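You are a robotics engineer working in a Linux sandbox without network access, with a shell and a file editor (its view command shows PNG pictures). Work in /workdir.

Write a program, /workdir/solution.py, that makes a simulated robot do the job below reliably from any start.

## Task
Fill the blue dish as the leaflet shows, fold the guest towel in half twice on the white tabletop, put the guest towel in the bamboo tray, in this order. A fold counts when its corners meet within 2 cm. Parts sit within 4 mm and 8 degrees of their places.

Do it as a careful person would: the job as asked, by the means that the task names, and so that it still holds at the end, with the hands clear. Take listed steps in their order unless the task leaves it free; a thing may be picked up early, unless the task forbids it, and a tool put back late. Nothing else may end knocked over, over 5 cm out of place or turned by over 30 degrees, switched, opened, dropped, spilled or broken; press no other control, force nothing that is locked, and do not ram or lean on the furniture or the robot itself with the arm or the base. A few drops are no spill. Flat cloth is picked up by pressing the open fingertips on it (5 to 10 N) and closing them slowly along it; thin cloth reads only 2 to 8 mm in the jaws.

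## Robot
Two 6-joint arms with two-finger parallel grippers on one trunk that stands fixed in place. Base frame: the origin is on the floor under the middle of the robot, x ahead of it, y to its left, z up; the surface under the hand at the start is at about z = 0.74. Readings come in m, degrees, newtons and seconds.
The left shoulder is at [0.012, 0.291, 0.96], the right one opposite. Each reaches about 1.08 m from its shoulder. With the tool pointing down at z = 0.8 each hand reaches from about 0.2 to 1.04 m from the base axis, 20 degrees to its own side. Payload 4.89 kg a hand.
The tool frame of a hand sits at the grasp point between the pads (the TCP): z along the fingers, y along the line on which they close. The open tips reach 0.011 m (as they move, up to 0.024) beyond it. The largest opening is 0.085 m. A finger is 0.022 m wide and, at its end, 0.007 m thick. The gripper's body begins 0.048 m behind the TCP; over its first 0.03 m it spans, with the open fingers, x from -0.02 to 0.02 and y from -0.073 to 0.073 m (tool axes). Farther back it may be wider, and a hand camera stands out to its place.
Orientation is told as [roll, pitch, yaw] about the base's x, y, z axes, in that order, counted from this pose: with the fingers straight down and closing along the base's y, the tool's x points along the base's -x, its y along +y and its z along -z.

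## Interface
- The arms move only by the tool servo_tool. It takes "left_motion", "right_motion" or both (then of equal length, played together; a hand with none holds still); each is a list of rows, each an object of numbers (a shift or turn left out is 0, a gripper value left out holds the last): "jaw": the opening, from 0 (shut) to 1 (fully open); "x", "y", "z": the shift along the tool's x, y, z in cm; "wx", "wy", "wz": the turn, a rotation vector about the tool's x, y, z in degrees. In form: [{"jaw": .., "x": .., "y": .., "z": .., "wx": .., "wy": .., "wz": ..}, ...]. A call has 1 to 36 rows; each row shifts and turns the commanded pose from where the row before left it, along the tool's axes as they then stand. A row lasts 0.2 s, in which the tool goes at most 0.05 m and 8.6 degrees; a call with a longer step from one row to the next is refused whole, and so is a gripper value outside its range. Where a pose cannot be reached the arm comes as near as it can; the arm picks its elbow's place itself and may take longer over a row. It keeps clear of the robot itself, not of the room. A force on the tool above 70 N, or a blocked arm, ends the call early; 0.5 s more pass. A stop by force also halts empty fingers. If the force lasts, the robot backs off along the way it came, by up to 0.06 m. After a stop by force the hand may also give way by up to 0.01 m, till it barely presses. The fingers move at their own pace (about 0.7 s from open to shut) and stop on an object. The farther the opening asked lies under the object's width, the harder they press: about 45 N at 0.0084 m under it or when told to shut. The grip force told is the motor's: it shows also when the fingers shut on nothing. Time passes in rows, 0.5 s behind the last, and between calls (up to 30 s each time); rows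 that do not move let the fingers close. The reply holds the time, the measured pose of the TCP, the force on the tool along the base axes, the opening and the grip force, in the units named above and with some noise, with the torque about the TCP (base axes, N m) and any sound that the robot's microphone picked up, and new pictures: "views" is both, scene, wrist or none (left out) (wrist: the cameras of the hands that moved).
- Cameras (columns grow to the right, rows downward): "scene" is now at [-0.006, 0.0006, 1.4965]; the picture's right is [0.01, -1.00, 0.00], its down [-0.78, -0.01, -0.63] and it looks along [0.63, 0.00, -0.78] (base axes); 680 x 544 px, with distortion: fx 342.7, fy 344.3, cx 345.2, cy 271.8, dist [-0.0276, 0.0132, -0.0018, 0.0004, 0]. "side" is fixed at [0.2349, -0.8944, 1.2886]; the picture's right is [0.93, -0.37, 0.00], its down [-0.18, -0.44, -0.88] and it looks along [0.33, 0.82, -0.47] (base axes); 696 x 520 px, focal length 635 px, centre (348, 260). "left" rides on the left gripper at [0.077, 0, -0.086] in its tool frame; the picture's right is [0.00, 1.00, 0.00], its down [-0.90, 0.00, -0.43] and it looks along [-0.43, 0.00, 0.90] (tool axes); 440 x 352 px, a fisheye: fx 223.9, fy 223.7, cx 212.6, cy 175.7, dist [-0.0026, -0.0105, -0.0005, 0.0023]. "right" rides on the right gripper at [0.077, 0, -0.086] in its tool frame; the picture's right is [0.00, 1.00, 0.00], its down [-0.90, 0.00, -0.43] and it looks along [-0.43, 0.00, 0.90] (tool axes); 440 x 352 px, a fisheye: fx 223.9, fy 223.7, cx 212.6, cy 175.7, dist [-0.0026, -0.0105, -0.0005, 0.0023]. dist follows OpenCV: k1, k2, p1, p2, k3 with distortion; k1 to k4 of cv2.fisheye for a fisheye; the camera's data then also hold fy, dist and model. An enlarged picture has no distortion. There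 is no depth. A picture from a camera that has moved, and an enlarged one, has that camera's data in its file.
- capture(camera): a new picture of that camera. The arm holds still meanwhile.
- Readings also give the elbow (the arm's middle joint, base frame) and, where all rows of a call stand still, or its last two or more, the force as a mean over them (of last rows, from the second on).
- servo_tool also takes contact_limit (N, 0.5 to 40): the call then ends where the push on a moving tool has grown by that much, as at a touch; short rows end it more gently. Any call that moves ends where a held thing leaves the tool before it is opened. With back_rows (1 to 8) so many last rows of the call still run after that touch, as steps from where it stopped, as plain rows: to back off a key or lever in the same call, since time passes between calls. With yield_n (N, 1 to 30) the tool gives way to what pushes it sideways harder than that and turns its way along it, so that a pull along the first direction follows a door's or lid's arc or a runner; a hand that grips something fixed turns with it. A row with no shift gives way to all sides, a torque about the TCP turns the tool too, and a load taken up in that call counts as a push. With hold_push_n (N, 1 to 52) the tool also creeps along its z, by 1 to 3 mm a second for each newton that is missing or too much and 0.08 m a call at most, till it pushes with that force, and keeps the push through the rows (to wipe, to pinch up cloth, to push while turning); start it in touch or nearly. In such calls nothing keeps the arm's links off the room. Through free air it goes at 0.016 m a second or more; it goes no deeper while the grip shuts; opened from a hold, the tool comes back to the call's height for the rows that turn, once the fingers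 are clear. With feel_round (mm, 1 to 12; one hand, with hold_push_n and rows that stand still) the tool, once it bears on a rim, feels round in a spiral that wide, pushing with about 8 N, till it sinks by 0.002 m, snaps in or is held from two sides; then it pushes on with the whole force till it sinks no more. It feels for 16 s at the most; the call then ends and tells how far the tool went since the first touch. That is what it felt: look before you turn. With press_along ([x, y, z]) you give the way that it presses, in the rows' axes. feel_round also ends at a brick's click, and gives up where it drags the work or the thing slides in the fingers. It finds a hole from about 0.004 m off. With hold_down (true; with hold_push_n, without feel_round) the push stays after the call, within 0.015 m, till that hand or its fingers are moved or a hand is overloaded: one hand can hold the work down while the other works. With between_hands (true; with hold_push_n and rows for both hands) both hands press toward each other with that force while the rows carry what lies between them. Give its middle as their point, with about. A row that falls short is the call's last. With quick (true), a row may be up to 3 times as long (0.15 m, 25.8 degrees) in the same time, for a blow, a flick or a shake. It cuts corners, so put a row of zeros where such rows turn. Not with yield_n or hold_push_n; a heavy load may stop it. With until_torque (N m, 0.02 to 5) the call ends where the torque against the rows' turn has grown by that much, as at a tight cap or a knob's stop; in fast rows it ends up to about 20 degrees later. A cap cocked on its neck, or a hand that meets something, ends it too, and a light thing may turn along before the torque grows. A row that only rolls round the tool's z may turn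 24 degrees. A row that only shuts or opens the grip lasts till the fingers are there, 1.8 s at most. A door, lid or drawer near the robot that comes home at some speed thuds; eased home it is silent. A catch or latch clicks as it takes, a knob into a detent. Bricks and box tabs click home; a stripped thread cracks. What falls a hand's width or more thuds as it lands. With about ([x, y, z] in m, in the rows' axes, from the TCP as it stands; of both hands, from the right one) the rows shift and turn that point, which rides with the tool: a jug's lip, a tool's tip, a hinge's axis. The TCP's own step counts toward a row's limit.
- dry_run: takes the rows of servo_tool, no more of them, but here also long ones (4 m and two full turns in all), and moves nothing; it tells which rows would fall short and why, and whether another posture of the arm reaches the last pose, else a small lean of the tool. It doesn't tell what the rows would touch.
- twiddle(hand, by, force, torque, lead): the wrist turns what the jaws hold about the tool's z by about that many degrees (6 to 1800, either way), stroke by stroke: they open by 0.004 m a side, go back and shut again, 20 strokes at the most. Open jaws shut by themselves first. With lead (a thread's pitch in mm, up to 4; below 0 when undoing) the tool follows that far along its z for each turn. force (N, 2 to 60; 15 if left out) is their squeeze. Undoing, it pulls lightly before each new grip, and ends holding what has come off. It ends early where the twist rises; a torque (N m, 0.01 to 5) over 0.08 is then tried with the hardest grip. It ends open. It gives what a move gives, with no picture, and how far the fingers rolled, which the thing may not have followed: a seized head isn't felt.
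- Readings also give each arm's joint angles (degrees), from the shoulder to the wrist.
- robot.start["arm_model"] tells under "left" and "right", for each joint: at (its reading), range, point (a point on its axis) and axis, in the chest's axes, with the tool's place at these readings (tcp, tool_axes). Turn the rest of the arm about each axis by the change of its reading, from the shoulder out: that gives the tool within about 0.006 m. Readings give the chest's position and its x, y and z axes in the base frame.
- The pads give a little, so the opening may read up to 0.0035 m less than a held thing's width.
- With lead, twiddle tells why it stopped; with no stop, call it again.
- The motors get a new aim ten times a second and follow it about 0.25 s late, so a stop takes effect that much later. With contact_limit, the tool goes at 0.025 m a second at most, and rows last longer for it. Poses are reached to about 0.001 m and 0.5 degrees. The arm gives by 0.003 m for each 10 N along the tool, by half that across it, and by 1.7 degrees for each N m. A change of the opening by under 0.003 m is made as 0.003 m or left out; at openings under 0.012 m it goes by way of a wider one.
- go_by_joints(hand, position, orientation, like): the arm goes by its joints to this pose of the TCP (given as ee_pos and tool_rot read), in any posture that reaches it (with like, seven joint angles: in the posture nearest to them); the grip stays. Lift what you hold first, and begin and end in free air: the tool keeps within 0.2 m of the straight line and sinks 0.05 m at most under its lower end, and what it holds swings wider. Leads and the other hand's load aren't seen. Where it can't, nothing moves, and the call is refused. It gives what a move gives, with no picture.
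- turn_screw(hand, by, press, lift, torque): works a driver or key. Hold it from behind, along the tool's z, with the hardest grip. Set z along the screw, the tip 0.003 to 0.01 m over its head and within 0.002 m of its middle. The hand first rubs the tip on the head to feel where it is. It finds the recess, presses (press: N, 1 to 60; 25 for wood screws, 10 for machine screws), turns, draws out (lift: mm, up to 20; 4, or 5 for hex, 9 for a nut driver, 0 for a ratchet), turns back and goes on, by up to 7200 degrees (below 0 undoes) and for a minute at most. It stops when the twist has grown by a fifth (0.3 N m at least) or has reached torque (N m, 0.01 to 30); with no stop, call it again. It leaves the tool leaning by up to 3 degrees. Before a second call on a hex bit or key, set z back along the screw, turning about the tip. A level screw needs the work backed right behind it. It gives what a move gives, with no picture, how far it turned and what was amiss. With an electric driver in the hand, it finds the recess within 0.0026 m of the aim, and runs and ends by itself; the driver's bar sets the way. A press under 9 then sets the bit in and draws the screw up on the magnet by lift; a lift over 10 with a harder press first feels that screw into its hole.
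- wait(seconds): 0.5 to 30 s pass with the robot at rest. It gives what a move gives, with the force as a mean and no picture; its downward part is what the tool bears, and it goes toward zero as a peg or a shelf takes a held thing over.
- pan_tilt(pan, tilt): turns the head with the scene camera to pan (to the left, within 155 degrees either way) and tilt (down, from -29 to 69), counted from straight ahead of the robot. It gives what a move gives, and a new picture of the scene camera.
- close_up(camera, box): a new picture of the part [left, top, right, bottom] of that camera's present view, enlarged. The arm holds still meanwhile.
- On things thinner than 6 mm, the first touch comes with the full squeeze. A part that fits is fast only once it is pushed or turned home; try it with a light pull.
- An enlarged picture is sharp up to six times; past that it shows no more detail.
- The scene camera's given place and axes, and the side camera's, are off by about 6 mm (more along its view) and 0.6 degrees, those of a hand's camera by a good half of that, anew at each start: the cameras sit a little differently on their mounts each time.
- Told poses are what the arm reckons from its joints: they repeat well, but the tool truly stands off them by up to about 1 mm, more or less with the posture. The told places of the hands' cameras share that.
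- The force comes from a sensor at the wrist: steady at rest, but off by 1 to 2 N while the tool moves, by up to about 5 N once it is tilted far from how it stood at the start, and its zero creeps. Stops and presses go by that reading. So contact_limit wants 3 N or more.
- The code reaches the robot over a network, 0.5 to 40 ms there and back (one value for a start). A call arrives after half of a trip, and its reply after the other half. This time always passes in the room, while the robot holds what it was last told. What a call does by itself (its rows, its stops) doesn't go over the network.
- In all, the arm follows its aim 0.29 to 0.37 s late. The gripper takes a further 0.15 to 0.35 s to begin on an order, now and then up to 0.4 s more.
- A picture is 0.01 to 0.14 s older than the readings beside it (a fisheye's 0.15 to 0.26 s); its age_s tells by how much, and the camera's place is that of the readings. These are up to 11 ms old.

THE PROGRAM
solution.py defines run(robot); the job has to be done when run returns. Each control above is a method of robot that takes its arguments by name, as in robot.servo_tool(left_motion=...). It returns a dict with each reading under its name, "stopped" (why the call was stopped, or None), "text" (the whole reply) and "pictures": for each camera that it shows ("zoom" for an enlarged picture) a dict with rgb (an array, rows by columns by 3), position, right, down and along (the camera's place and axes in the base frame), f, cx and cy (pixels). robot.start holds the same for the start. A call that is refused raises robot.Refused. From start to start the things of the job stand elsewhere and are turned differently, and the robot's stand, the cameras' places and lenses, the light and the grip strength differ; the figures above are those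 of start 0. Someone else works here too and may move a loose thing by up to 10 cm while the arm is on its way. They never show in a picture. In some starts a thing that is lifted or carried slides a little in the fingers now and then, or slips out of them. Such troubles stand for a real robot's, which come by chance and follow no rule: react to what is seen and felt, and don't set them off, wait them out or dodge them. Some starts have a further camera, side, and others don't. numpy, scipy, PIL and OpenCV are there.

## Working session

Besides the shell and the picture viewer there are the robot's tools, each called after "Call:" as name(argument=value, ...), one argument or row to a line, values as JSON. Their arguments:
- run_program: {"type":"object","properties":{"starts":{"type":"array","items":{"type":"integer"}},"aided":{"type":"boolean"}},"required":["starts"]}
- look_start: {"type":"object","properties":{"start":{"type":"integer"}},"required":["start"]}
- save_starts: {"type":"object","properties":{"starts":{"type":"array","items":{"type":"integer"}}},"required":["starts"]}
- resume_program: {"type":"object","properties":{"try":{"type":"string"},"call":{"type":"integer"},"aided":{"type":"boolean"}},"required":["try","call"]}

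Start 0 reads:
time_s: 0.0
left_ee_pos: [0.6445, 0.0581, 0.9777]
left_tool_rot: [0.0, 0.0, 0.0]
left_force: [0.0, 0.0, 0.0]
left_wrist_torque: [0.0, 0.0, 0.0]
left_width: 0.0852
left_gripper_force: 0.0
left_joint angles: [20.5, 28.0, 0.0, 79.1, 107.2, 90.0, 20.5]
left_elbow: [0.244, 0.3429, 1.335]
right_ee_pos: [0.4928, -0.4464, 1.0406]
right_tool_rot: [0.0, 0.0, 0.0]
right_force: [0.0, 0.0, 0.0]
right_wrist_torque: [0.0, 0.0, 0.0]
right_width: 0.0852
right_gripper_force: 0.1
right_joint angles: [-21.5, -9.1, 0.0, 113.4, 104.3, 90.0, -21.5]
right_elbow: [-0.0, -0.3889, 1.3801]
chest position: [0.0, -0.0001, 0.96]
chest axes: [[1.0, 0.0, 0.0], [0.0, 1.0, 0.0], [0.0, 0.0, 1.0]]
head pan, tilt: [0.4, 50.8]
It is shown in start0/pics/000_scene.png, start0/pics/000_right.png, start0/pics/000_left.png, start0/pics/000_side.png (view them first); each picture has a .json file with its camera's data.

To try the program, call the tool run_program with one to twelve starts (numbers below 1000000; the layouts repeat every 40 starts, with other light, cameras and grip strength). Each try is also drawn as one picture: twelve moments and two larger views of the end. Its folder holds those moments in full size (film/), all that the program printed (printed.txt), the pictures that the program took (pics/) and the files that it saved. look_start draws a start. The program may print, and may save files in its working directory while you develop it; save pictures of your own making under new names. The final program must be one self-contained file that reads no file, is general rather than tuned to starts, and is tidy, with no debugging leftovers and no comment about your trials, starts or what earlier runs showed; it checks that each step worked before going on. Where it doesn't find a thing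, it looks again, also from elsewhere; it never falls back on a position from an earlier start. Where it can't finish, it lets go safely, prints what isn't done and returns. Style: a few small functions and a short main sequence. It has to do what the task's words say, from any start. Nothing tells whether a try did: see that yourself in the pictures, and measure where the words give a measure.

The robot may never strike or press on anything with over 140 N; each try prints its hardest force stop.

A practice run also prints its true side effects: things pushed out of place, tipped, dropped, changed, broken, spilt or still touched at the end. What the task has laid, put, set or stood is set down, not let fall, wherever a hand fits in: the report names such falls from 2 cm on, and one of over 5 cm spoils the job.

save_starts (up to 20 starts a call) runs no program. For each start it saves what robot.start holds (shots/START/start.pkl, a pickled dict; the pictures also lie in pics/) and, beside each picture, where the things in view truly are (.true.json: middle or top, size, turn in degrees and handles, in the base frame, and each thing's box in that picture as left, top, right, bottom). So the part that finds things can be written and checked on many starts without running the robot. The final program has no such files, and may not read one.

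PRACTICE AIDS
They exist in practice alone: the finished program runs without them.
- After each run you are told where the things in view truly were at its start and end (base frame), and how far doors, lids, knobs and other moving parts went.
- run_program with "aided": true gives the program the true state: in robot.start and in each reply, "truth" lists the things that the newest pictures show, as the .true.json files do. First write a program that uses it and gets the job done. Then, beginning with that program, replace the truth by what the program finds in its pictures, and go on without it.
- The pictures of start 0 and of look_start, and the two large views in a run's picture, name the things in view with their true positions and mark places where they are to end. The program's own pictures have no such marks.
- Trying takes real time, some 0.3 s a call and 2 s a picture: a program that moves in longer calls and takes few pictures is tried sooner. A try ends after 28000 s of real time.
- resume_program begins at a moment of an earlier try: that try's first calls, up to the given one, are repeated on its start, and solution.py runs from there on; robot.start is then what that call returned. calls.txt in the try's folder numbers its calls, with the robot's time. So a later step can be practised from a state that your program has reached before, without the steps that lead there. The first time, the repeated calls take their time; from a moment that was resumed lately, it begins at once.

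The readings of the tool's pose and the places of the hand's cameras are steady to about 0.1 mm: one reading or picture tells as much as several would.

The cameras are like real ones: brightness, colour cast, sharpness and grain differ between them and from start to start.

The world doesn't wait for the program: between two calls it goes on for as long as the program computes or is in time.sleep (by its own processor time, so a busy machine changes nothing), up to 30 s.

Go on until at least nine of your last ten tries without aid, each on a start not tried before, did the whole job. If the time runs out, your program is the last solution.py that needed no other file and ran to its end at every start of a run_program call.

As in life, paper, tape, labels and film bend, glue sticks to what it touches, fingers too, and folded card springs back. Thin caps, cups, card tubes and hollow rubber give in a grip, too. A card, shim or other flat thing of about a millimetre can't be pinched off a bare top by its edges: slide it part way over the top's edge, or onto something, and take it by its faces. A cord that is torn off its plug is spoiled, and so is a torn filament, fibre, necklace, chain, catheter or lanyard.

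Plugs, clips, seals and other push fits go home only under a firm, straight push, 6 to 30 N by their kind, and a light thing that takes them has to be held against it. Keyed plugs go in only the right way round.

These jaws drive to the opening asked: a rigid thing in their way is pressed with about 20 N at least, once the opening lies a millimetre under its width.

```bash
cd /workdir; ls -laR . | head -50; cat start0/pics/*.json; nproc; free -g; python3 -c "import cv2, numpy, scipy; print(cv2.__version__, numpy.__version__, scipy.__version__)"; pip list 2>/dev/null
```

```text
.:
total 16
drwxr-xr-x  4 agent agent 4096 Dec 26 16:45 .
drwxr-xr-x 22 root  root  4096 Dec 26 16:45 ..
drwxr-xr-x  2 agent agent 4096 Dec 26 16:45 pics
drwxr-xr-x  3 agent agent 4096 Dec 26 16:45 start0

./pics:
total 8
drwxr-xr-x 2 agent agent 4096 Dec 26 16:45 .
drwxr-xr-x 4 agent agent 4096 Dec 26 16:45 ..

./start0:
total 12
drwxr-xr-x 3 agent agent 4096 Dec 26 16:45 .
drwxr-xr-x 4 agent agent 4096 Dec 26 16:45 ..
drwxr-xr-x 2 agent agent 4096 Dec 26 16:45 pics

./start0/pics:
total 1380
drwxr-xr-x 2 agent agent   4096 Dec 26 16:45 .
drwxr-xr-x 3 agent agent   4096 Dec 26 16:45 ..
-rw-r--r-- 1 agent agent    275 Jan  1  1970 000_left.json
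-rw-r--r-- 1 agent agent 228473 Jan  1  1970 000_left.png
-rw-r--r-- 1 agent agent    275 Jan  1  1970 000_right.json
-rw-r--r-- 1 agent agent 205934 Jan  1  1970 000_right.png
-rw-r--r-- 1 agent agent    273 Jan  1  1970 000_scene.json
-rw-r--r-- 1 agent agent 515712 Jan  1  1970 000_scene.png
-rw-r--r-- 1 agent agent    198 Jan  1  1970 000_side.json
-rw-r--r-- 1 agent agent 433614 Jan  1  1970 000_side.png
{"position": [0.5675, 0.0577, 1.0631], "right": [-0.0013, 1.0, -0.0008], "down": [0.9022, 0.0015, 0.4314], "along": [0.4314, -0.0001, -0.9022], "f": 223.9, "cx": 212.6, "cy": 175.7, "fy": 223.7, "dist": [-0.0026, -0.0105, -0.0005, 0.0023], "model": "fisheye", "age_s": 0.211}{"position": [0.4166, -0.4462, 1.1272], "right": [-0.0015, 1.0, -0.0007], "down": [0.9025, 0.0016, 0.4307], "along": [0.4307, 0.0001, -0.9025], "f": 223.9, "cx": 212.6, "cy": 175.7, "fy": 223.7, "dist": [-0.0026, -0.0105, -0.0005, 0.0023], "model": "fisheye", "age_s": 0.184}{"position": [-0.006, 0.0006, 1.4965], "right": [0.0077, -1.0, 0.0], "down": [-0.7751, -0.006, -0.6318], "along": [0.6318, 0.0049, -0.7751], "f": 342.7, "cx": 345.2, "cy": 271.8, "fy": 344.3, "dist": [-0.0276, 0.0132, -0.0018, 0.0004, 0], "model": "radial", "age_s": 0.022}{"position": [0.2349, -0.8944, 1.2886], "right": [0.9282, -0.3721, 0.0], "down": [-0.1758, -0.4385, -0.8814], "along": [0.328, 0.8181, -0.4724], "f": 635.3, "cx": 348.0, "cy": 260.0, "age_s": 0.054}2
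               total        used        free      shared  buff/cache   available
Mem:               3           0           3           0           0           3
Swap:              0           0           0
4.12.0 2.3.5 1.16.1
```

View /workdir/start0/pics/000_scene.png

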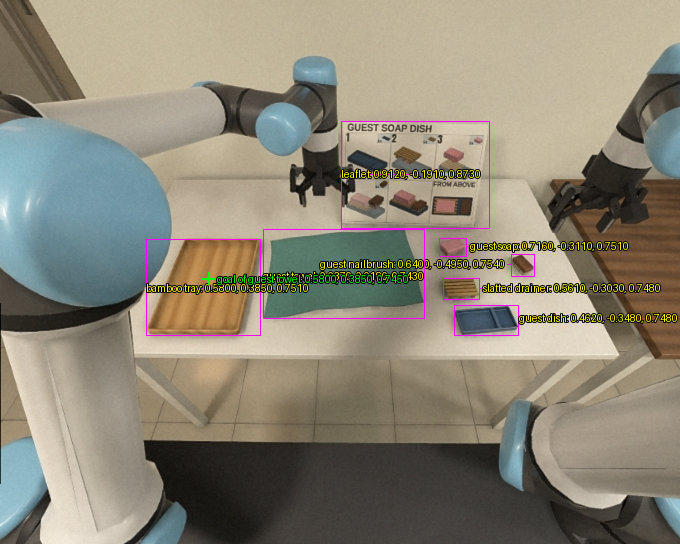

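View /workdir/start0/pics/000_side.png

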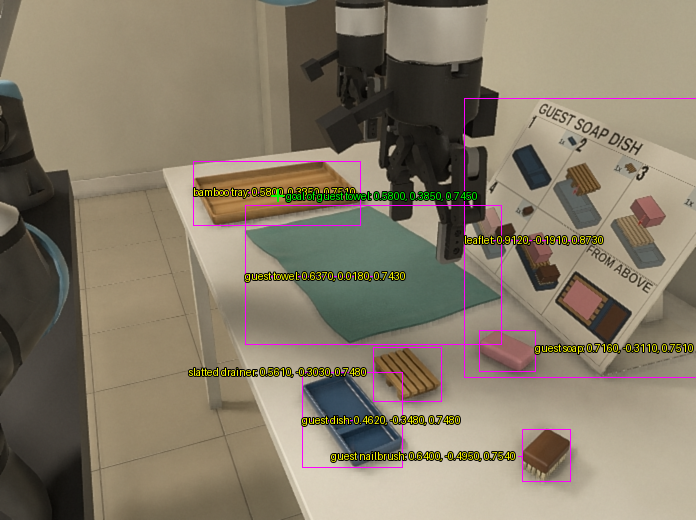

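View /workdir/start0/pics/000_left.png

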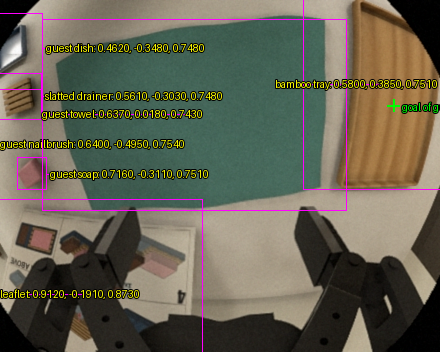

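View /workdir/start0/pics/000_right.png

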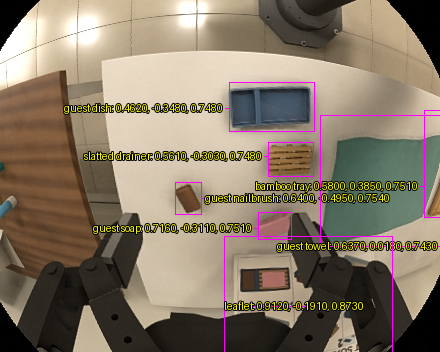

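Call:
save_starts(
  starts=[0,1,2,3,4,5,6,7,8,9,10,11,12,13,14,15,16,17,18,19],
)

```text
shots/0: start.pkl, pics/000_scene.true.json, pics/000_right.true.json, pics/000_left.true.json, pics/000_side.true.json
shots/1: start.pkl, pics/000_scene.true.json, pics/000_right.true.json, pics/000_left.true.json, pics/000_side.true.json
shots/2: start.pkl, pics/000_scene.true.json, pics/000_right.true.json, pics/000_left.true.json, pics/000_side.true.json
shots/3: start.pkl, pics/000_scene.true.json, pics/000_right.true.json, pics/000_left.true.json, pics/000_side.true.json
shots/4: start.pkl, pics/000_scene.true.json, pics/000_right.true.json, pics/000_left.true.json, pics/000_side.true.json
shots/5: start.pkl, pics/000_scene.true.json, pics/000_right.true.json, pics/000_left.true.json, pics/000_side.true.json
shots/6: start.pkl, pics/000_scene.true.json, pics/000_right.true.json, pics/000_left.true.json, pics/000_side.true.json
shots/7: start.pkl, pics/000_scene.true.json, pics/000_right.true.json, pics/000_left.true.json, pics/000_side.true.json
shots/8: start.pkl, pics/000_scene.true.json, pics/000_right.true.json, pics/000_left.true.json, pics/000_side.true.json
shots/9: start.pkl, pics/000_scene.true.json, pics/000_right.true.json, pics/000_left.true.json, pics/000_side.true.json
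shots/10: start.pkl, pics/000_scene.true.json, pics/000_right.true.json, pics/000_left.true.json, pics/000_side.true.json
shots/11: start.pkl, pics/000_scene.true.json, pics/000_right.true.json, pics/000_left.true.json, pics/000_side.true.json
shots/12: start.pkl, pics/000_scene.true.json, pics/000_right.true.json, pics/000_left.true.json, pics/000_side.true.json
shots/13: start.pkl, pics/000_scene.true.json, pics/000_right.true.json, pics/000_left.true.json, pics/000_side.true.json
shots/14: start.pkl, pics/000_scene.true.json, pics/000_right.true.json, pics/000_left.true.json, pics/000_side.true.json
shots/15: start.pkl, pics/000_scene.true.json, pics/000_right.true.json, pics/000_left.true.json, pics/000_side.true.json
shots/16: start.pkl, pics/000_scene.true.json, pics/000_right.true.json, pics/000_left.true.json, pics/000_side.true.json
shots/17: start.pkl, pics/000_scene.true.json, pics/000_right.true.json, pics/000_left.true.json, pics/000_side.true.json
shots/18: start.pkl, pics/000_scene.true.json, pics/000_right.true.json, pics/000_left.true.json, pics/000_side.true.json
shots/19: start.pkl, pics/000_scene.true.json, pics/000_right.true.json, pics/000_left.true.json, pics/000_side.true.json
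```

```bash
cd /workdir; ls shots/0 shots/0/pics; cat shots/0/pics/000_scene.true.json; echo; python3 -c "
import pickle
s=pickle.load(open('shots/0/start.pkl','rb'))
for k,v in s.items():
    if k=='pictures':
        for c,p in v.items(): print(c,{a:(b if a!='rgb' else b.shape) for a,b in p.items()})
    else: print(k,':',v)
"
```

```text
shots/0:
pics
start.pkl

shots/0/pics:
000_left.json
000_left.png
000_left.true.json
000_right.json
000_right.png
000_right.true.json
000_scene.json
000_scene.png
000_scene.true.json
000_side.json
000_side.png
000_side.true.json
{"time_s": 0.0, "things": [{"name": "guest dish", "centre": [0.462, -0.348, 0.748], "size": [0.143, 0.066, 0.016], "yaw": -84.0, "tilt": 0, "foot_top_z": [0.74, 0.756], "box": [454, 305, 518, 335]}, {"name": "slatted drainer", "centre": [0.561, -0.303, 0.748], "size": [0.085, 0.055, 0.017], "yaw": 93.0, "tilt": 0, "foot_top_z": [0.74, 0.757], "box": [443, 278, 479, 299]}, {"name": "guest soap", "centre": [0.716, -0.311, 0.751], "size": [0.068, 0.044, 0.022], "yaw": -67.0, "tilt": 0, "foot_top_z": [0.74, 0.762], "box": [439, 238, 466, 256]}, {"name": "guest nailbrush", "centre": [0.64, -0.495, 0.754], "size": [0.032, 0.054, 0.028], "yaw": -67.0, "tilt": 0, "foot_top_z": [0.74, 0.768], "box": [511, 254, 534, 276]}, {"name": "guest towel", "centre": [0.637, 0.018, 0.743], "corners": [[0.797, -0.177, 0.743], [0.745, 0.241, 0.743], [0.47, 0.218, 0.743], [0.522, -0.2, 0.743]], "top_z": 0.746, "own_corners": [[0.47, 0.218, 0.743], [0.522, -0.2, 0.743], [0.797, -0.177, 0.743], [0.745, 0.241, 0.743]], "lies_open": 1.0, "box": [263, 229, 424, 318]}, {"name": "white tabletop", "top": [0.72, 0.0, 0.74], "size": [1.29, 0.69], "yaw": -90.0}, {"name": "bamboo tray", "top": [0.58, 0.385, 0.745], "size": [0.218, 0.308], "yaw":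 -90.0}, {"name": "leaflet", "centre": [0.912, -0.191, 0.873], "size": [0.42, 0.193, 0.265], "yaw": -92.0, "tilt": 0, "foot_top_z": [0.74, 1.005], "box": [341, 121, 489, 228]}, {"name": "bamboo tray", "centre": [0.58, 0.385, 0.751], "size": [0.23, 0.32, 0.022], "yaw": -90.0, "tilt": 0, "foot_top_z": [0.74, 0.762], "box": [146, 239, 260, 335]}]}
stopped : None
text : time_s: 0.0
left_ee_pos: [0.6445, 0.0581, 0.9777]
left_tool_rot: [0.0, 0.0, 0.0]
left_force: [0.0, 0.0, 0.0]
left_wrist_torque: [0.0, 0.0, 0.0]
left_width: 0.0852
left_gripper_force: 0.0
left_joint angles: [20.5, 28.0, 0.0, 79.1, 107.2, 90.0, 20.5]
left_elbow: [0.244, 0.3429, 1.335]
right_ee_pos: [0.4928, -0.4464, 1.0406]
right_tool_rot: [0.0, 0.0, 0.0]
right_force: [0.0, 0.0, 0.0]
right_wrist_torque: [0.0, 0.0, 0.0]
right_width: 0.0852
right_gripper_force: 0.1
right_joint angles: [-21.5, -9.1, 0.0, 113.4, 104.3, 90.0, -21.5]
right_elbow: [-0.0, -0.3889, 1.3801]
chest position: [0.0, -0.0001, 0.96]
chest axes: [[1.0, 0.0, 0.0], [0.0, 1.0, 0.0], [0.0, 0.0, 1.0]]
head pan, tilt: [0.4, 50.8]
time_s : 0.0
left_ee_pos : [0.6445, 0.0581, 0.9777]
left_tool_rot : [0.0, 0.0, 0.0]
left_force : [0.0, 0.0, 0.0]
left_wrist_torque : [0.0, 0.0, 0.0]
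left_width : 0.0852
left_gripper_force : 0.0
left_joint angles : [20.5, 28.0, 0.0, 79.1, 107.2, 90.0, 20.5]
left_elbow : [0.244, 0.3429, 1.335]
right_ee_pos : [0.4928, -0.4464, 1.0406]
right_tool_rot : [0.0, 0.0, 0.0]
right_force : [0.0, 0.0, 0.0]
right_wrist_torque : [0.0, 0.0, 0.0]
right_width : 0.0852
right_gripper_force : 0.1
right_joint angles : [-21.5, -9.1, 0.0, 113.4, 104.3, 90.0, -21.5]
right_elbow : [-0.0, -0.3889, 1.3801]
chest position : [0.0, -0.0001, 0.96]
chest axes : [[1.0, 0.0, 0.0], [0.0, 1.0, 0.0], [0.0, 0.0, 1.0]]
head pan, tilt : [0.4, 50.8]
scene {'position': array([-6.0000e-03,  6.0000e-04,  1.4965e+00]), 'right': array([ 0.0077, -1.    ,  0.    ]), 'down': array([-0.7751, -0.006 , -0.6318]), 'along': array([ 0.6318,  0.0049, -0.7751]), 'f': 342.7, 'cx': 345.2, 'cy': 271.8, 'fy': 344.3, 'dist': array([-0.0276,  0.0132, -0.0018,  0.0004,  0.    ]), 'model': 'radial', 'age_s': 0.022, 'rgb': (544, 680, 3)}
right {'position': array([ 0.4166, -0.4462,  1.1272]), 'right': array([-1.5e-03,  1.0e+00, -7.0e-04]), 'down': array([0.9025, 0.0016, 0.4307]), 'along': array([ 4.307e-01,  1.000e-04, -9.025e-01]), 'f': 223.9, 'cx': 212.6, 'cy': 175.7, 'fy': 223.7, 'dist': array([-0.0026, -0.0105, -0.0005,  0.0023]), 'model': 'fisheye', 'age_s': 0.184, 'rgb': (352, 440, 3)}
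left {'position': array([0.5675, 0.0577, 1.0631]), 'right': array([-1.3e-03,  1.0e+00, -8.0e-04]), 'down': array([0.9022, 0.0015, 0.4314]), 'along': array([ 4.314e-01, -1.000e-04, -9.022e-01]), 'f': 223.9, 'cx': 212.6, 'cy': 175.7, 'fy': 223.7, 'dist': array([-0.0026, -0.0105, -0.0005,  0.0023]), 'model': 'fisheye', 'age_s': 0.211, 'rgb': (352, 440, 3)}
side {'position': array([ 0.2349, -0.8944,  1.2886]), 'right': array([ 0.9282, -0.3721,  0.    ]), 'down': array([-0.1758, -0.4385, -0.8814]), 'along': array([ 0.328 ,  0.8181, -0.4724]), 'f': 635.3, 'cx': 348.0, 'cy': 260.0, 'age_s': 0.054, 'rgb': (520, 696, 3)}
arm_model : {'left': {'at': [20.54, 28.0, 0.0, 79.13, 107.16, 90.0, 20.54], 'range': [[-170.0, 170.0], [-95.0, 112.0], [0.0, 0.0], [2.0, 164.0], [-66.0, 273.0], [-170.0, 170.0], [-175.0, 175.0]], 'point': [[0.06, 0.42, 0.0], [0.0116, 0.2908, 0.0], [0.0116, 0.2908, 0.0], [0.2444, 0.3434, 0.3752], [0.5952, 0.212, 0.2598], [0.5506, 0.093, 0.2598], [0.6443, 0.0579, 0.1598]], 'axis': [[0.0, 0.0, -1.0], [0.3509, 0.9364, 0.0], [0.0, 0.0, 0.0], [0.3509, 0.9364, 0.0], [-0.3509, -0.9364, 0.0], [0.9364, -0.3509, 0.0005], [-0.0005, 0.0002, 1.0]], 'slides': [False, False, False, False, False, False, False], 'tcp': [0.6444, 0.0579, 0.0178], 'tool_axes': [[-1.0, 0.0, -0.0005], [0.0, 1.0, -0.0002], [0.0005, -0.0002, -1.0]]}, 'right': {'at': [-21.5, -9.1, 0.0, 113.4, 104.27, 90.0, -21.51], 'range': [[-170.0, 170.0], [-95.0, 112.0], [0.0, 0.0], [2.0, 164.0], [-66.0, 273.0], [-170.0, 170.0], [-175.0, 175.0]], 'point': [[0.06, -0.42, 0.0], [0.1106, -0.2916, 0.0], [0.1106, -0.2916, 0.0], [0.0, -0.3889, 0.4197], [0.3535, -0.5281, 0.3228], [0.4, -0.4099, 0.3228], [0.493, -0.4466, 0.2228]], 'axis': [[0.0, 0.0, 1.0], [0.3665, 0.9304, 0.0], [0.0, 0.0, 0.0], [0.3665, 0.9304, 0.0], [-0.3665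, -0.9304, 0.0], [-0.9304, 0.3665, 0.0005], [-0.0005, 0.0001, -1.0]], 'slides': [False, False, False, False, False, False, False], 'tcp': [0.4929, -0.4465, 0.0807], 'tool_axes': [[-1.0, -0.0002, 0.0005], [-0.0002, 1.0, 0.0001], [-0.0005, 0.0001, -1.0]]}}
```

```bash
cd /workdir; mkdir -p tmp; cat > tmp/mont.py <<'E'
import sys,cv2,numpy as np
def mont(files,out,cols=3,scale=1.0,labels=None):
    ims=[cv2.imread(f) if isinstance(f,str) else f for f in files]
    ims=[cv2.resize(i,None,fx=scale,fy=scale,interpolation=cv2.INTER_AREA if scale<1 else cv2.INTER_CUBIC) for i in ims]
    h=max(i.shape[0] for i in ims);w=max(i.shape[1] for i in ims)
    rows=(len(ims)+cols-1)//cols
    M=np.zeros((rows*h,cols*w,3),np.uint8)
    for k,i in enumerate(ims):
        M[k//cols*h:k//cols*h+i.shape[0],k%cols*w:k%cols*w+i.shape[1]]=i
        if labels: cv2.putText(M,str(labels[k]),(k%cols*w+5,k//cols*h+18),0,0.55,(0,0,255),2)
    cv2.imwrite(out,M)
E
python3 -c "
import sys; sys.path.insert(0,'tmp')
from mont import *
for j in range(2):
  r=range(j*9+1,j*9+10)
  mont([cv2.imread(f'shots/{i}/pics/000_scene.png')[60:400] for i in r],f'tmp/m{j}.png',3,1.0,list(r))
"
python3 -c "
import json,pickle
for i in range(20):
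    t=json.load(open(f'shots/{i}/pics/000_scene.true.json'))['things']
    s=pickle.load(open(f'shots/{i}/start.pkl','rb'))
    print(i, s['left_ee_pos'],s['right_ee_pos'],s['head pan, tilt'],s['chest position'],list(s['pictures']))
    for x in t:
        print('   ',x['name'],x.get('centre',x.get('top')),x.get('size',''),x.get('yaw',''),x.get('corners',''))
" | head -110
```

```text
0 [0.6445, 0.0581, 0.9777] [0.4928, -0.4464, 1.0406] [0.4, 50.8] [0.0, -0.0001, 0.96] ['scene', 'right', 'left', 'side']
    guest dish [0.462, -0.348, 0.748] [0.143, 0.066, 0.016] -84.0 
    slatted drainer [0.561, -0.303, 0.748] [0.085, 0.055, 0.017] 93.0 
    guest soap [0.716, -0.311, 0.751] [0.068, 0.044, 0.022] -67.0 
    guest nailbrush [0.64, -0.495, 0.754] [0.032, 0.054, 0.028] -67.0 
    guest towel [0.637, 0.018, 0.743]   [[0.797, -0.177, 0.743], [0.745, 0.241, 0.743], [0.47, 0.218, 0.743], [0.522, -0.2, 0.743]]
    white tabletop [0.72, 0.0, 0.74] [1.29, 0.69] -90.0 
    bamboo tray [0.58, 0.385, 0.745] [0.218, 0.308] -90.0 
    leaflet [0.912, -0.191, 0.873] [0.42, 0.193, 0.265] -92.0 
    bamboo tray [0.58, 0.385, 0.751] [0.23, 0.32, 0.022] -90.0 
1 [0.5845, 0.0987, 1.0273] [0.4923, -0.342, 0.9836] [-0.2, 47.1] [-0.0001, -0.0001, 0.96] ['scene', 'right', 'left', 'side']
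    guest dish [0.625, -0.335, 0.748] [0.143, 0.066, 0.016] -80.0 
    slatted drainer [0.762, -0.271, 0.748] [0.085, 0.055, 0.017] -36.0 
    guest soap [0.811, -0.5, 0.751] [0.068, 0.044, 0.022] 130.0 
    guest nailbrush [0.854, -0.27, 0.754] [0.032, 0.054, 0.028] 165.0 
    guest towel [0.74, -0.001, 0.743]   [[0.9, -0.196, 0.743], [0.847, 0.222, 0.743], [0.571, 0.198, 0.743], [0.625, -0.22, 0.743]]
    white tabletop [0.87, 0.0, 0.74] [1.29, 0.69] -90.0 
    bamboo tray [0.73, 0.385, 0.745] [0.218, 0.308] -90.0 
    bamboo tray [0.73, 0.385, 0.751] [0.23, 0.32, 0.022] -90.0 
2 [0.5502, 0.1086, 0.9785] [0.6058, -0.403, 1.0547] [3.2, 50.4] [-0.0, -0.0, 0.9599] ['scene', 'right', 'left', 'side']
    guest dish [0.537, -0.416, 0.748] [0.143, 0.066, 0.016] 70.0 
    slatted drainer [0.786, -0.249, 0.748] [0.085, 0.055, 0.017] 144.0 
    guest soap [0.5, -0.275, 0.751] [0.068, 0.044, 0.022] -163.0 
    guest nailbrush [0.673, -0.313, 0.754] [0.032, 0.054, 0.028] -122.0 
    guest towel [0.599, 0.076, 0.743]   [[0.753, -0.124, 0.743], [0.715, 0.295, 0.743], [0.439, 0.281, 0.743], [0.477, -0.138, 0.743]]
    white tabletop [0.77, 0.05, 0.74] [1.29, 0.69] -90.0 
    bamboo tray [0.63, 0.435, 0.745] [0.218, 0.308] -90.0 
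    bamboo tray [0.63, 0.435, 0.751] [0.23, 0.32, 0.022] -90.0 
3 [0.5525, 0.092, 1.0217] [0.6074, -0.4324, 1.0129] [0.9, 47.8] [0.0001, -0.0001, 0.96] ['scene', 'right', 'left', 'side']
    guest dish [0.579, -0.284, 0.748] [0.143, 0.066, 0.016] -170.0 
    slatted drainer [0.806, -0.357, 0.748] [0.085, 0.055, 0.017] -49.0 
    guest soap [0.757, -0.528, 0.751] [0.068, 0.044, 0.022] -43.0 
    guest nailbrush [0.772, -0.256, 0.754] [0.032, 0.054, 0.028] -41.0 
    guest towel [0.69, -0.001, 0.743]   [[0.85, -0.196, 0.743], [0.797, 0.222, 0.743], [0.521, 0.198, 0.743], [0.575, -0.22, 0.743]]
    white tabletop [0.82, 0.0, 0.74] [1.29, 0.69] -90.0 
    bamboo tray [0.68, 0.385, 0.745] [0.218, 0.308] -90.0 
    bamboo tray [0.68, 0.385, 0.751] [0.23, 0.32, 0.022] -90.0 
4 [0.6456, 0.0269, 0.9806] [0.5357, -0.4492, 1.0648] [-4.2, 46.2] [-0.0002, -0.0001, 0.9601] ['scene', 'right', 'left', 'side']
    guest dish [0.627, -0.428, 0.748] [0.143, 0.066, 0.016] 171.0 
    slatted drainer [0.768, -0.341, 0.748] [0.085, 0.055, 0.017] 93.0 
    guest soap [0.868, -0.37, 0.751] [0.068, 0.044, 0.022] -74.0 
    guest nailbrush [0.72, -0.527, 0.754] [0.032, 0.054, 0.028] 33.0 
    guest towel [0.715, -0.028, 0.743]   [[0.87, -0.227, 0.743], [0.829, 0.191, 0.743], [0.554, 0.176, 0.743], [0.594, -0.243, 0.743]]
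    white tabletop [0.87, -0.05, 0.74] [1.29, 0.69] -90.0 
    bamboo tray [0.73, 0.335, 0.745] [0.218, 0.308] -90.0 
    bamboo tray [0.73, 0.335, 0.751] [0.23, 0.32, 0.022] -90.0 
5 [0.6, 0.2394, 1.04] [0.6274, -0.2666, 1.0242] [5.3, 43.5] [0.0001, 0.0002, 0.96] ['scene', 'right', 'left', 'side']
    guest dish [0.687, -0.36, 0.748] [0.143, 0.066, 0.016] 52.0 
    slatted drainer [0.771, -0.196, 0.748] [0.085, 0.055, 0.017] -167.0 
    guest soap [0.945, -0.158, 0.751] [0.068, 0.044, 0.022] 134.0 
    guest nailbrush [0.806, -0.352, 0.754] [0.032, 0.054, 0.028] 5.0 
    guest towel [0.782, 0.11, 0.743]   [[0.931, -0.094, 0.743], [0.903, 0.326, 0.743], [0.627, 0.319, 0.743], [0.655, -0.101, 0.743]]
    white tabletop [0.92, 0.1, 0.74] [1.29, 0.69] -90.0 
    bamboo tray [0.78, 0.485, 0.745] [0.218, 0.308] -90.0 
    bamboo tray [0.78, 0.485, 0.751] [0.23, 0.32, 0.022] -90.0 
6 [0.5409, 0.1477, 1.0222] [0.5548, -0.267, 1.0406] [3.6, 45.4] [-0.0, -0.0002, 0.96] ['scene', 'right', 'left', 'side']
    guest dish [0.623, -0.224, 0.748] [0.143, 0.066, 0.016] -90.0 
    slatted drainer [0.815, -0.47, 0.748] [0.085, 0.055, 0.017] 75.0 
    guest soap [0.911, -0.383, 0.751] [0.068, 0.044, 0.022] 136.0 
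    guest nailbrush [0.795, -0.274, 0.754] [0.032, 0.054, 0.028] 117.0 
    guest towel [0.831, 0.063, 0.743]   [[0.992, -0.131, 0.743], [0.936, 0.286, 0.743], [0.661, 0.261, 0.743], [0.717, -0.157, 0.743]]
    white tabletop [0.92, 0.05, 0.74] [1.29, 0.69] -90.0 
    bamboo tray [0.78, 0.435, 0.745] [0.218, 0.308] -90.0 
7 [0.628, 0.067, 1.0002] [0.4424, -0.4098, 1.0673] [-4.0, 51.4] [0.0001, -0.0, 0.9599] ['scene', 'right', 'left', 'side']
    guest dish [0.464, -0.47, 0.748] [0.143, 0.066, 0.016] 60.0 
    slatted drainer [0.708, -0.415, 0.748] [0.085, 0.055, 0.017] -84.0 
    guest soap [0.608, -0.32, 0.751] [0.068, 0.044, 0.022] 71.0 
    guest nailbrush [0.586, -0.438, 0.754] [0.032, 0.054, 0.028] 52.0 
    guest towel [0.606, -0.043, 0.743]   [[0.781, -0.224, 0.743], [0.694, 0.188, 0.743], [0.422, 0.141, 0.743], [0.509, -0.27, 0.743]]
    white tabletop [0.72, -0.05, 0.74] [1.29, 0.69] -90.0 
    bamboo tray [0.58, 0.335, 0.745] [0.218, 0.308] -90.0 
    bamboo tray [0.58, 0.335, 0.751] [0.23, 0.32, 0.022] -90.0 
8 [0.6021, 0.1677, 1.0781] [0.598, -0.3227, 0.9813] [2.6, 47.0] [0.0, 0.0, 0.9601] ['scene', 'right', 'left', 'side']
    guest dish [0.605, -0.273, 0.748] [0.143, 0.066, 0.016] 179.0 
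    slatted drainer [0.706, -0.457, 0.748] [0.085, 0.055, 0.017] 132.0 
    guest soap [0.745, -0.205, 0.751] [0.068, 0.044, 0.022] -100.0 
    guest nailbrush [0.842, -0.24, 0.754] [0.032, 0.054, 0.028] -65.0 
    guest towel [0.745, 0.05, 0.743]   [[0.91, -0.14, 0.743], [0.845, 0.276, 0.743], [0.571, 0.244, 0.743], [0.636, -0.172, 0.743]]
    white tabletop [0.82, 0.05, 0.74] [1.29, 0.69] -90.0 
    bamboo tray [0.68, 0.435, 0.745] [0.218, 0.308] -90.0 
    bamboo tray [0.68, 0.435, 0.751] [0.23, 0.32, 0.022] -90.0 
9 [0.5533, 0.0903, 1.0176] [0.5844, -0.3665, 0.9944] [3.6, 46.3] [0.0001, 0.0, 0.96] ['scene', 'right', 'left', 'side']
    guest dish [0.768, -0.255, 0.748] [0.143, 0.066, 0.016] 26.0 
    slatted drainer [0.802, -0.456, 0.748] [0.085, 0.055, 0.017] -32.0 
    guest soap [0.91, -0.379, 0.751] [0.068, 0.044, 0.022] 59.0 
    guest nailbrush [0.567, -0.32, 0.754] [0.032, 0.054, 0.028] -26.0 
    guest towel [0.771, 0.079, 0.743]   [[0.937, -0.111, 0.743], [0.871, 0.305, 0.743], [0.597, 0.273, 0.743], [0.662, -0.143, 0.743]]
    white tabletop [0.87, 0.05, 0.74] [1.29, 0.69] -90.0 
    bamboo tray [0.73, 0.435, 0.745] [0.218, 0.308] -90.0 
10 [0.5572, 0.0618, 1.0599] [0.5721, -0.4029, 1.0821] [-3.9, 48.1] [0.0, 0.0001, 0.9601] ['scene', 'right', 'left', 'side']
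    guest dish [0.683, -0.456, 0.748] [0.143, 0.066, 0.016] -101.0 
    slatted drainer [0.582, -0.324, 0.748] [0.085, 0.055, 0.017] -174.0 
    guest soap [0.859, -0.349, 0.751] [0.068, 0.044, 0.022] 15.0 
    guest nailbrush [0.847, -0.443, 0.754] [0.032, 0.054, 0.028] -87.0 
    guest towel [0.716, -0.043, 0.743]   [[0.877, -0.238, 0.743], [0.824, 0.18, 0.743], [0.549, 0.156, 0.743], [0.601, -0.261, 0.743]]
    white tabletop [0.87, -0.05, 0.74] [1.29, 0.69] -90.0 
    bamboo tray [0.73, 0.335, 0.745] [0.218, 0.308] -90.0 
11 [0.6503, 0.2088, 0.9887] [0.4867, -0.3933, 0.9831] [0.5, 48.1] [-0.0001, 0.0001, 0.96] ['scene', 'right', 'left', 'side']
    guest dish [0.591, -0.276, 0.748] [0.143, 0.066, 0.016] -2.0 
    slatted drainer [0.843, -0.292, 0.748] [0.085, 0.055, 0.017] 118.0 
    guest soap [0.734, -0.311, 0.751] [0.068, 0.044, 0.022] -68.0 
    guest nailbrush [0.669, -0.395, 0.754] [0.032, 0.054, 0.028] 77.0 
    guest towel [0.673, 0.022, 0.743]   [[0.839, -0.168, 0.743], [0.773, 0.248, 0.743], [0.499, 0.216, 0.743], [0.564, -0.2, 0.743]]
    white tabletop [0.82, 0.0, 0.74] [1.29, 0.69] -90.0 
    bamboo tray [0.68, 0.385, 0.745] [0.218, 0.308] -90.0 
    bamboo tray [0.68, 0.385, 0.751] [0.23, 0.32, 0.022] -90.0 
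12 [0.5594, 0.0345, 1.0193] [0.5391, -0.4266, 0.9918] [-0.6, 50.1] [0.0003, -0.0, 0.96] ['scene', 'right', 'left', 'side']
    guest dish [0.701, -0.345, 0.748] [0.143, 0.066, 0.016] -17.0 
    slatted drainer [0.502, -0.425, 0.748] [0.085, 0.055, 0.017] 14.0 
    guest soap [0.663, -0.508, 0.751] [0.068, 0.044, 0.022] -158.0 
```

View /workdir/tmp/m0.png

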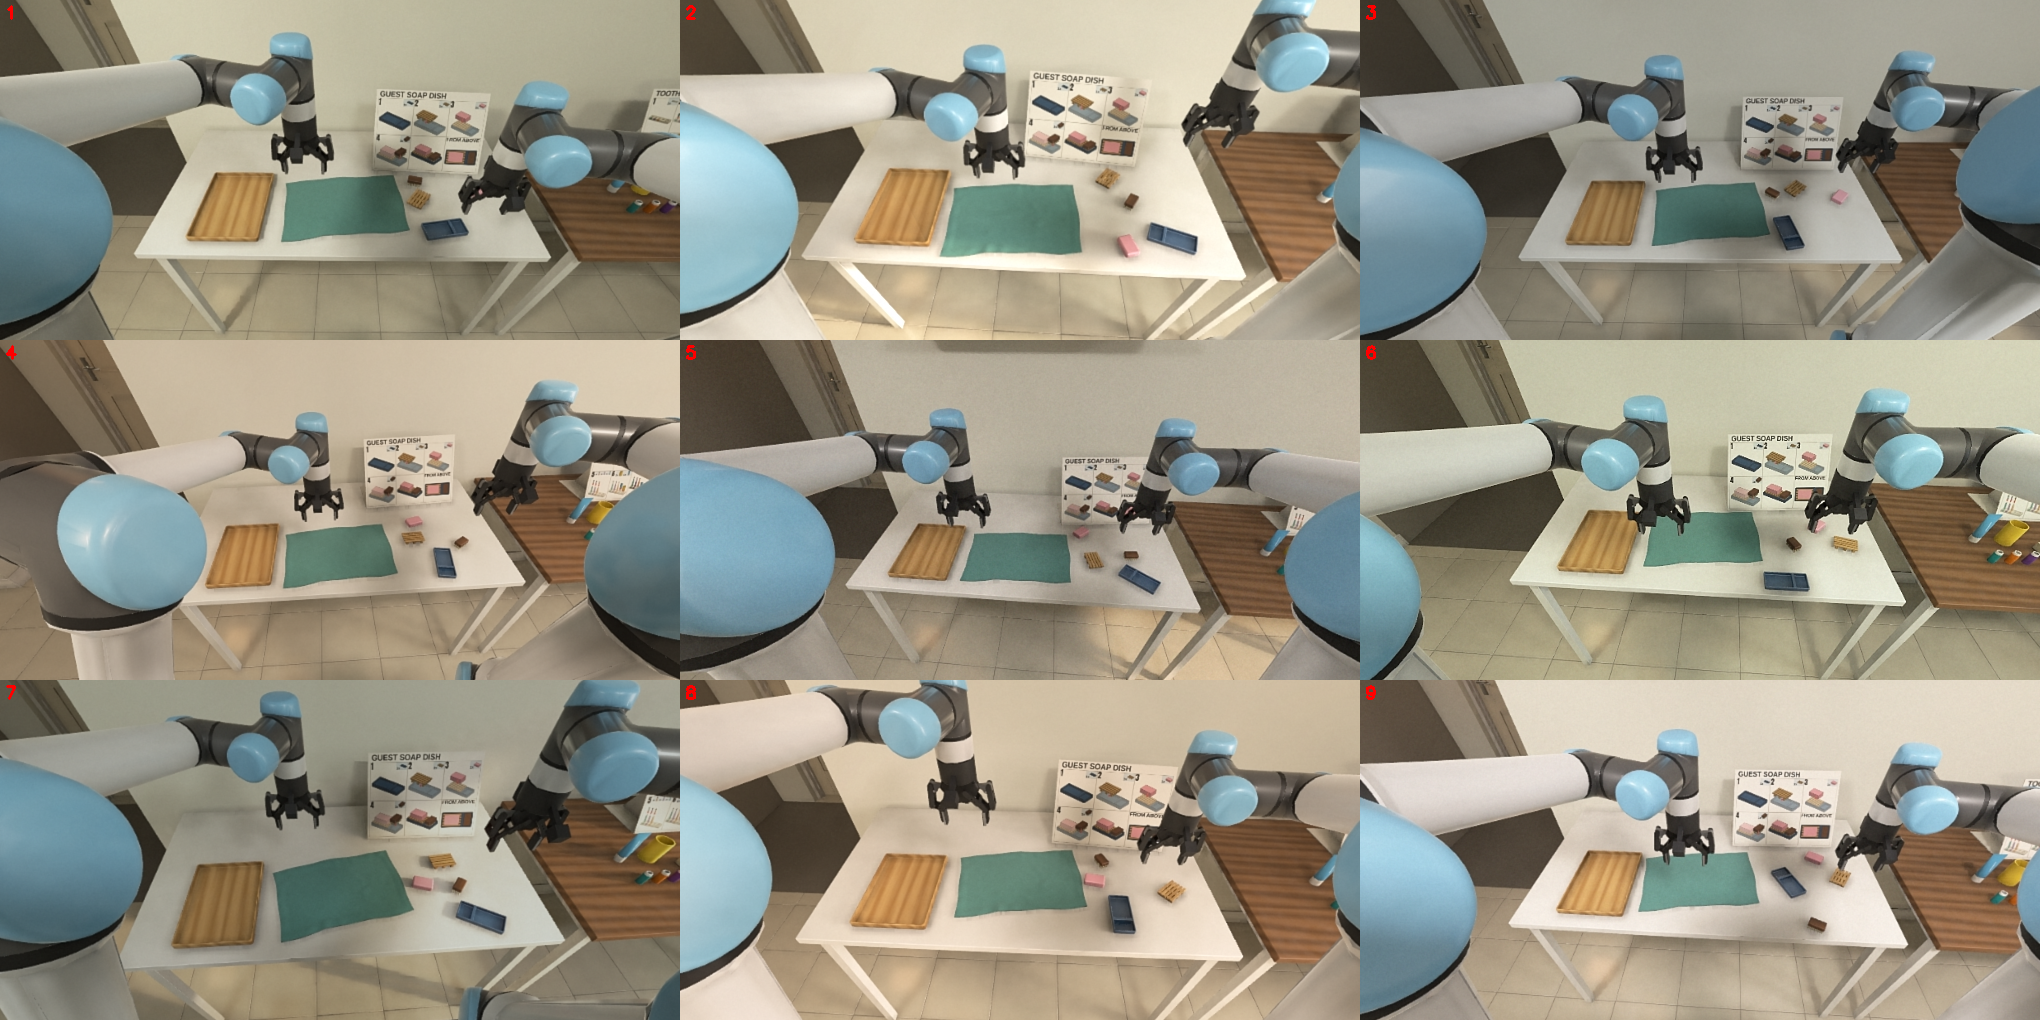

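View /workdir/tmp/m1.png

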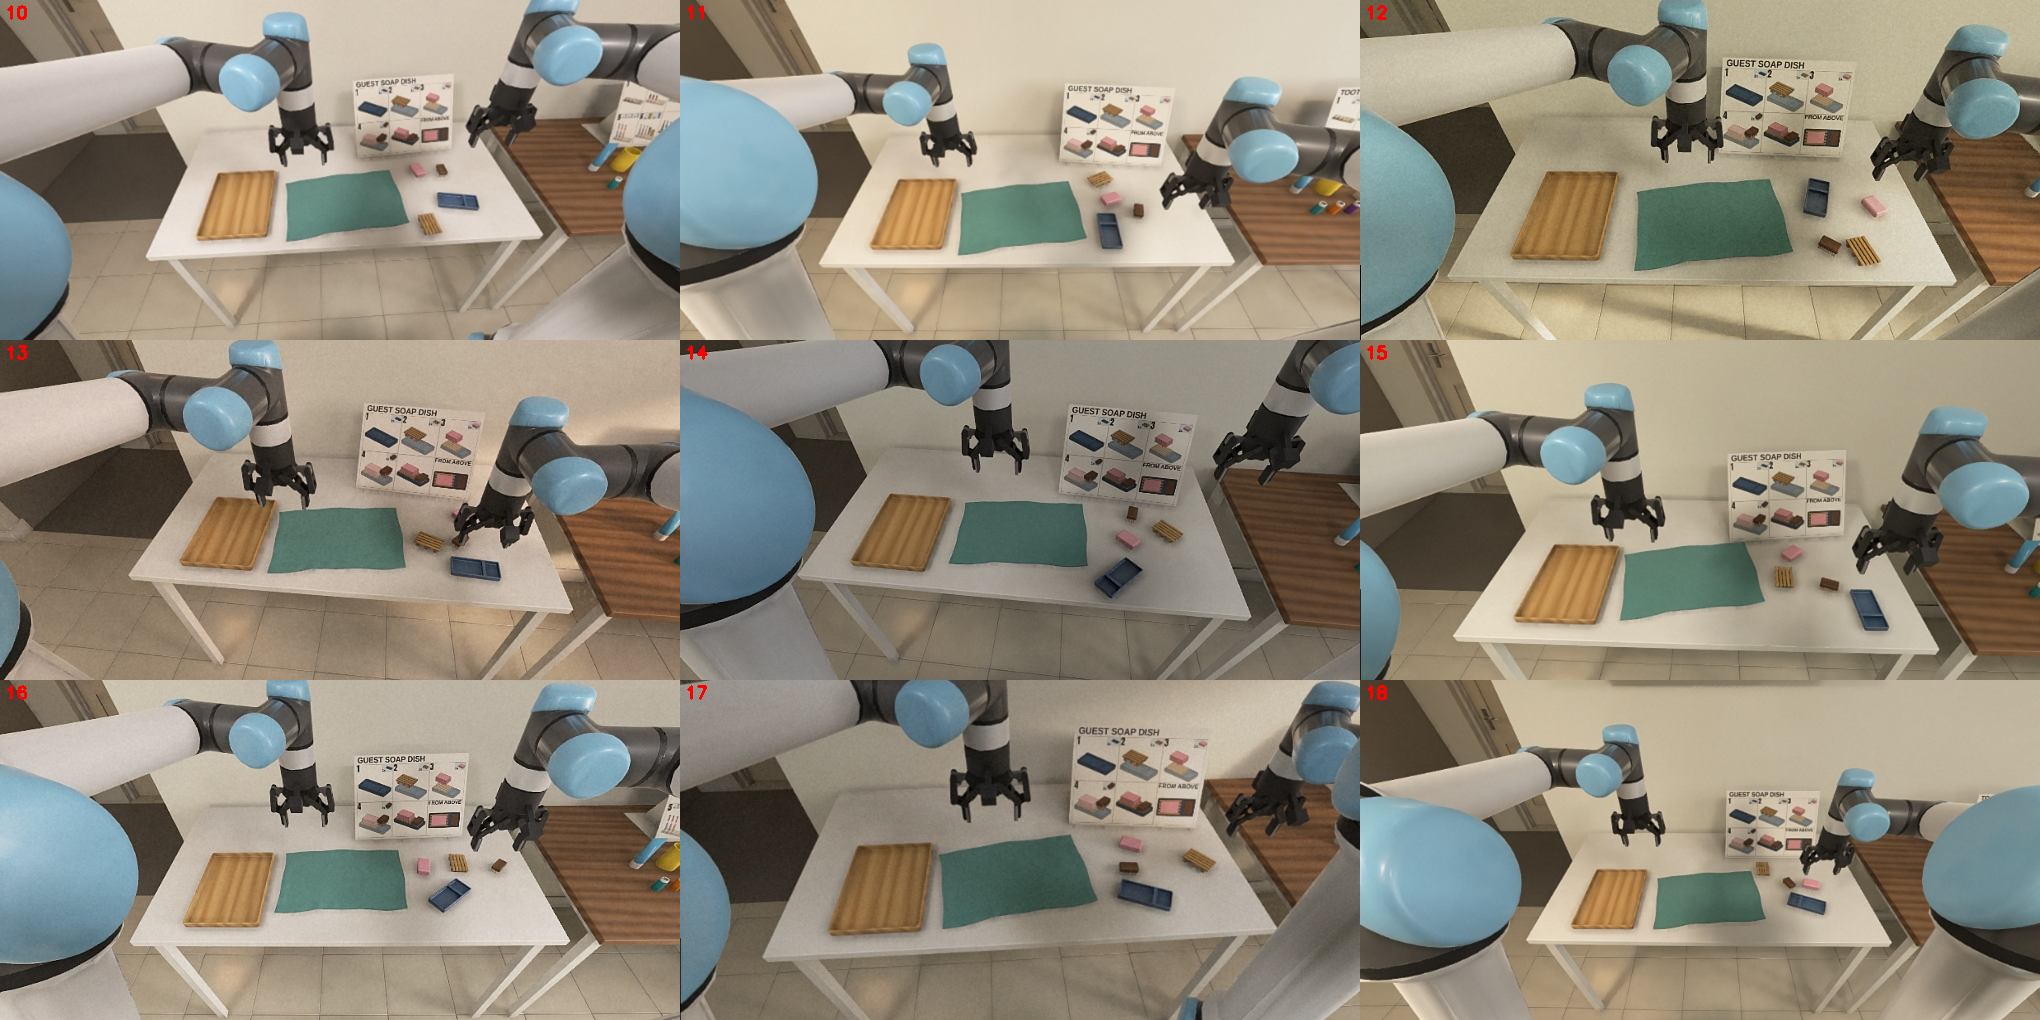

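```bash
cd /workdir; cat > solution.py <<'E'
import numpy as np, cv2, pickle
def run(robot):
    r=robot.close_up(camera="scene", box=[335,115,495,235])
    print({k:(v if k!='rgb' else v.shape) for k,v in r['pictures']['zoom'].items()})
    print(r['text'])
    r=robot.close_up(camera="scene", box=[425,175,485,225])
    r=robot.close_up(camera="scene", box=[430,230,550,340])
    r=robot.close_up(camera="right", box=[160,70,330,240])
    print({k:(v if k!='rgb' else v.shape) for k,v in r['pictures']['zoom'].items()})
    r=robot.close_up(camera="right", box=[220,70,330,150])
    r=robot.close_up(camera="side", box=[290,320,590,500])
    r=robot.close_up(camera="side", box=[465,90,696,380])
    print(robot.start.get('truth'))
    print([a for a in dir(robot)])
E
```

```text
(no output)
```

Call:
run_program(
  starts=[0],
  aided=true,
)

```text
start 0: the program ran to its end; ended at 0 s after 7 calls; force stops 0; side effects: none; picture: runs/002_start0/film.png
truly, at the start (base frame, m): guest dish middle [0.462, -0.348, 0.748], turned -84.0 degrees; slatted drainer middle [0.561, -0.303, 0.748], turned 93.0 degrees; guest soap middle [0.716, -0.311, 0.751], turned -67.0 degrees; guest nailbrush middle [0.64, -0.495, 0.754], turned -67.0 degrees; guest towel middle [0.637, 0.018, 0.743], its own corners [[0.47, 0.218, 0.743], [0.522, -0.2, 0.743], [0.797, -0.177, 0.743], [0.745, 0.241, 0.743]], 100% lying open; white tabletop top [0.72, 0.0, 0.74], turned -90.0 degrees; bamboo tray top [0.58, 0.385, 0.745], turned -90.0 degrees; leaflet middle [0.912, -0.191, 0.873], turned -92.0 degrees; bamboo tray middle [0.58, 0.385, 0.751], turned -90.0 degrees
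truly, at the end (base frame, m): guest dish middle [0.462, -0.348, 0.748], turned -84.0 degrees; slatted drainer middle [0.561, -0.303, 0.748], turned 93.0 degrees; guest soap middle [0.716, -0.311, 0.751], turned -67.0 degrees; guest nailbrush middle [0.64, -0.495, 0.754], turned -67.0 degrees; guest towel middle [0.637, 0.018, 0.743], its own corners [[0.47, 0.218, 0.743], [0.522, -0.2, 0.743], [0.797, -0.177, 0.743], [0.745, 0.241, 0.743]], 100% lying open; white tabletop top [0.72, 0.0, 0.74], turned -90.0 degrees; bamboo tray top [0.58, 0.385, 0.745], turned -90.0 degrees; leaflet middle [0.912, -0.191, 0.873], turned -92.0 degrees; bamboo tray middle [0.58, 0.385, 0.751], turned -90.0 degrees
{'position': array([-6.0000e-03,  6.0000e-04,  1.4965e+00]), 'right': array([ 0.0077, -1.    ,  0.    ]), 'down': array([-0.7751, -0.006 , -0.6318]), 'along': array([ 0.6318,  0.0049, -0.7751]), 'f': 1446.5, 'cx': 43.2, 'cy': 681.2, 'age_s': 0.039, 'rgb': (545, 680, 3)}
4.22 times; it has an f, cx and cy of its own
{'position': array([ 0.4166, -0.4461,  1.1272]), 'right': array([-1.3e-03,  1.0e+00, -4.0e-04]), 'down': array([0.9026, 0.0014, 0.4304]), 'along': array([ 4.304e-01,  3.000e-04, -9.026e-01]), 'f': 487.8, 'cx': 128.0, 'cy': 279.7, 'age_s': 0.175, 'rgb': (440, 440, 3)}
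[{'name': 'guest dish', 'centre': [0.462, -0.348, 0.748], 'size': [0.143, 0.066, 0.016], 'yaw': -84.0, 'tilt': 0, 'foot_top_z': [0.74, 0.756]}, {'name': 'slatted drainer', 'centre': [0.561, -0.303, 0.748], 'size': [0.085, 0.055, 0.017], 'yaw': 93.0, 'tilt': 0, 'foot_top_z': [0.74, 0.757]}, {'name': 'guest soap', 'centre': [0.716, -0.311, 0.751], 'size': [0.068, 0.044, 0.022], 'yaw': -67.0, 'tilt': 0, 'foot_top_z': [0.74, 0.762]}, {'name': 'guest nailbrush', 'centre': [0.64, -0.495, 0.754], 'size': [0.032, 0.054, 0.028], 'yaw': -67.0, 'tilt': 0, 'foot_top_z': [0.74, 0.768]}, {'name': 'guest towel', 'centre': [0.637, 0.018, 0.743], 'corners': [[0.797, -0.177, 0.743], [0.745, 0.241, 0.743], [0.47, 0.218, 0.743], [0.522, -0.2, 0.743]], 'top_z': 0.746, 'own_corners': [[0.47, 0.218, 0.743], [0.522, -0.2, 0.743], [0.797, -0.177, 0.743], [0.745, 0.241, 0.743]], 'lies_open': 1.0}, {'name': 'white tabletop', 'top': [0.72, 0.0, 0.74], 'size': [1.29, 0.69], 'yaw': -90.0}, {'name': 'bamboo tray', 'top': [0.58, 0.385, 0.745], 'size': [0.218, 0.308], 'yaw': -90.0}, {'name': 'leaflet', 'centre': [0.912, -0.191, 0.873], 'size': [0.42, 0.193, 0.265], 'yaw': -92.0, 'tilt': 0, 'foot_top_z': [0.74, 1.005]}, {'name': 'bamboo tray', 'centre': [0.58, 0.385, 0.751], 'size': [0.23, 0.32, 0.022], 'yaw': -90.0, 'tilt': 0, 'foot_top_z': [0.74, 0.762]}]
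['Refused', '__class__', '__delattr__', '__dict__', '__dir__', '__doc__', '__eq__', '__firstlineno__', '__format__', '__ge__', '__getattr__', '__getattribute__', '__getstate__', '__gt__', '__hash__', '__init__', '__init_subclass__', '__le__', '__lt__', '__module__', '__ne__', '__new__', '__reduce__', '__reduce_ex__', '__repr__', '__setattr__', '__sizeof__', '__static_attributes__', '__str__', '__subclasshook__', '__weakref__', '_answer', '_n', 'start']
```

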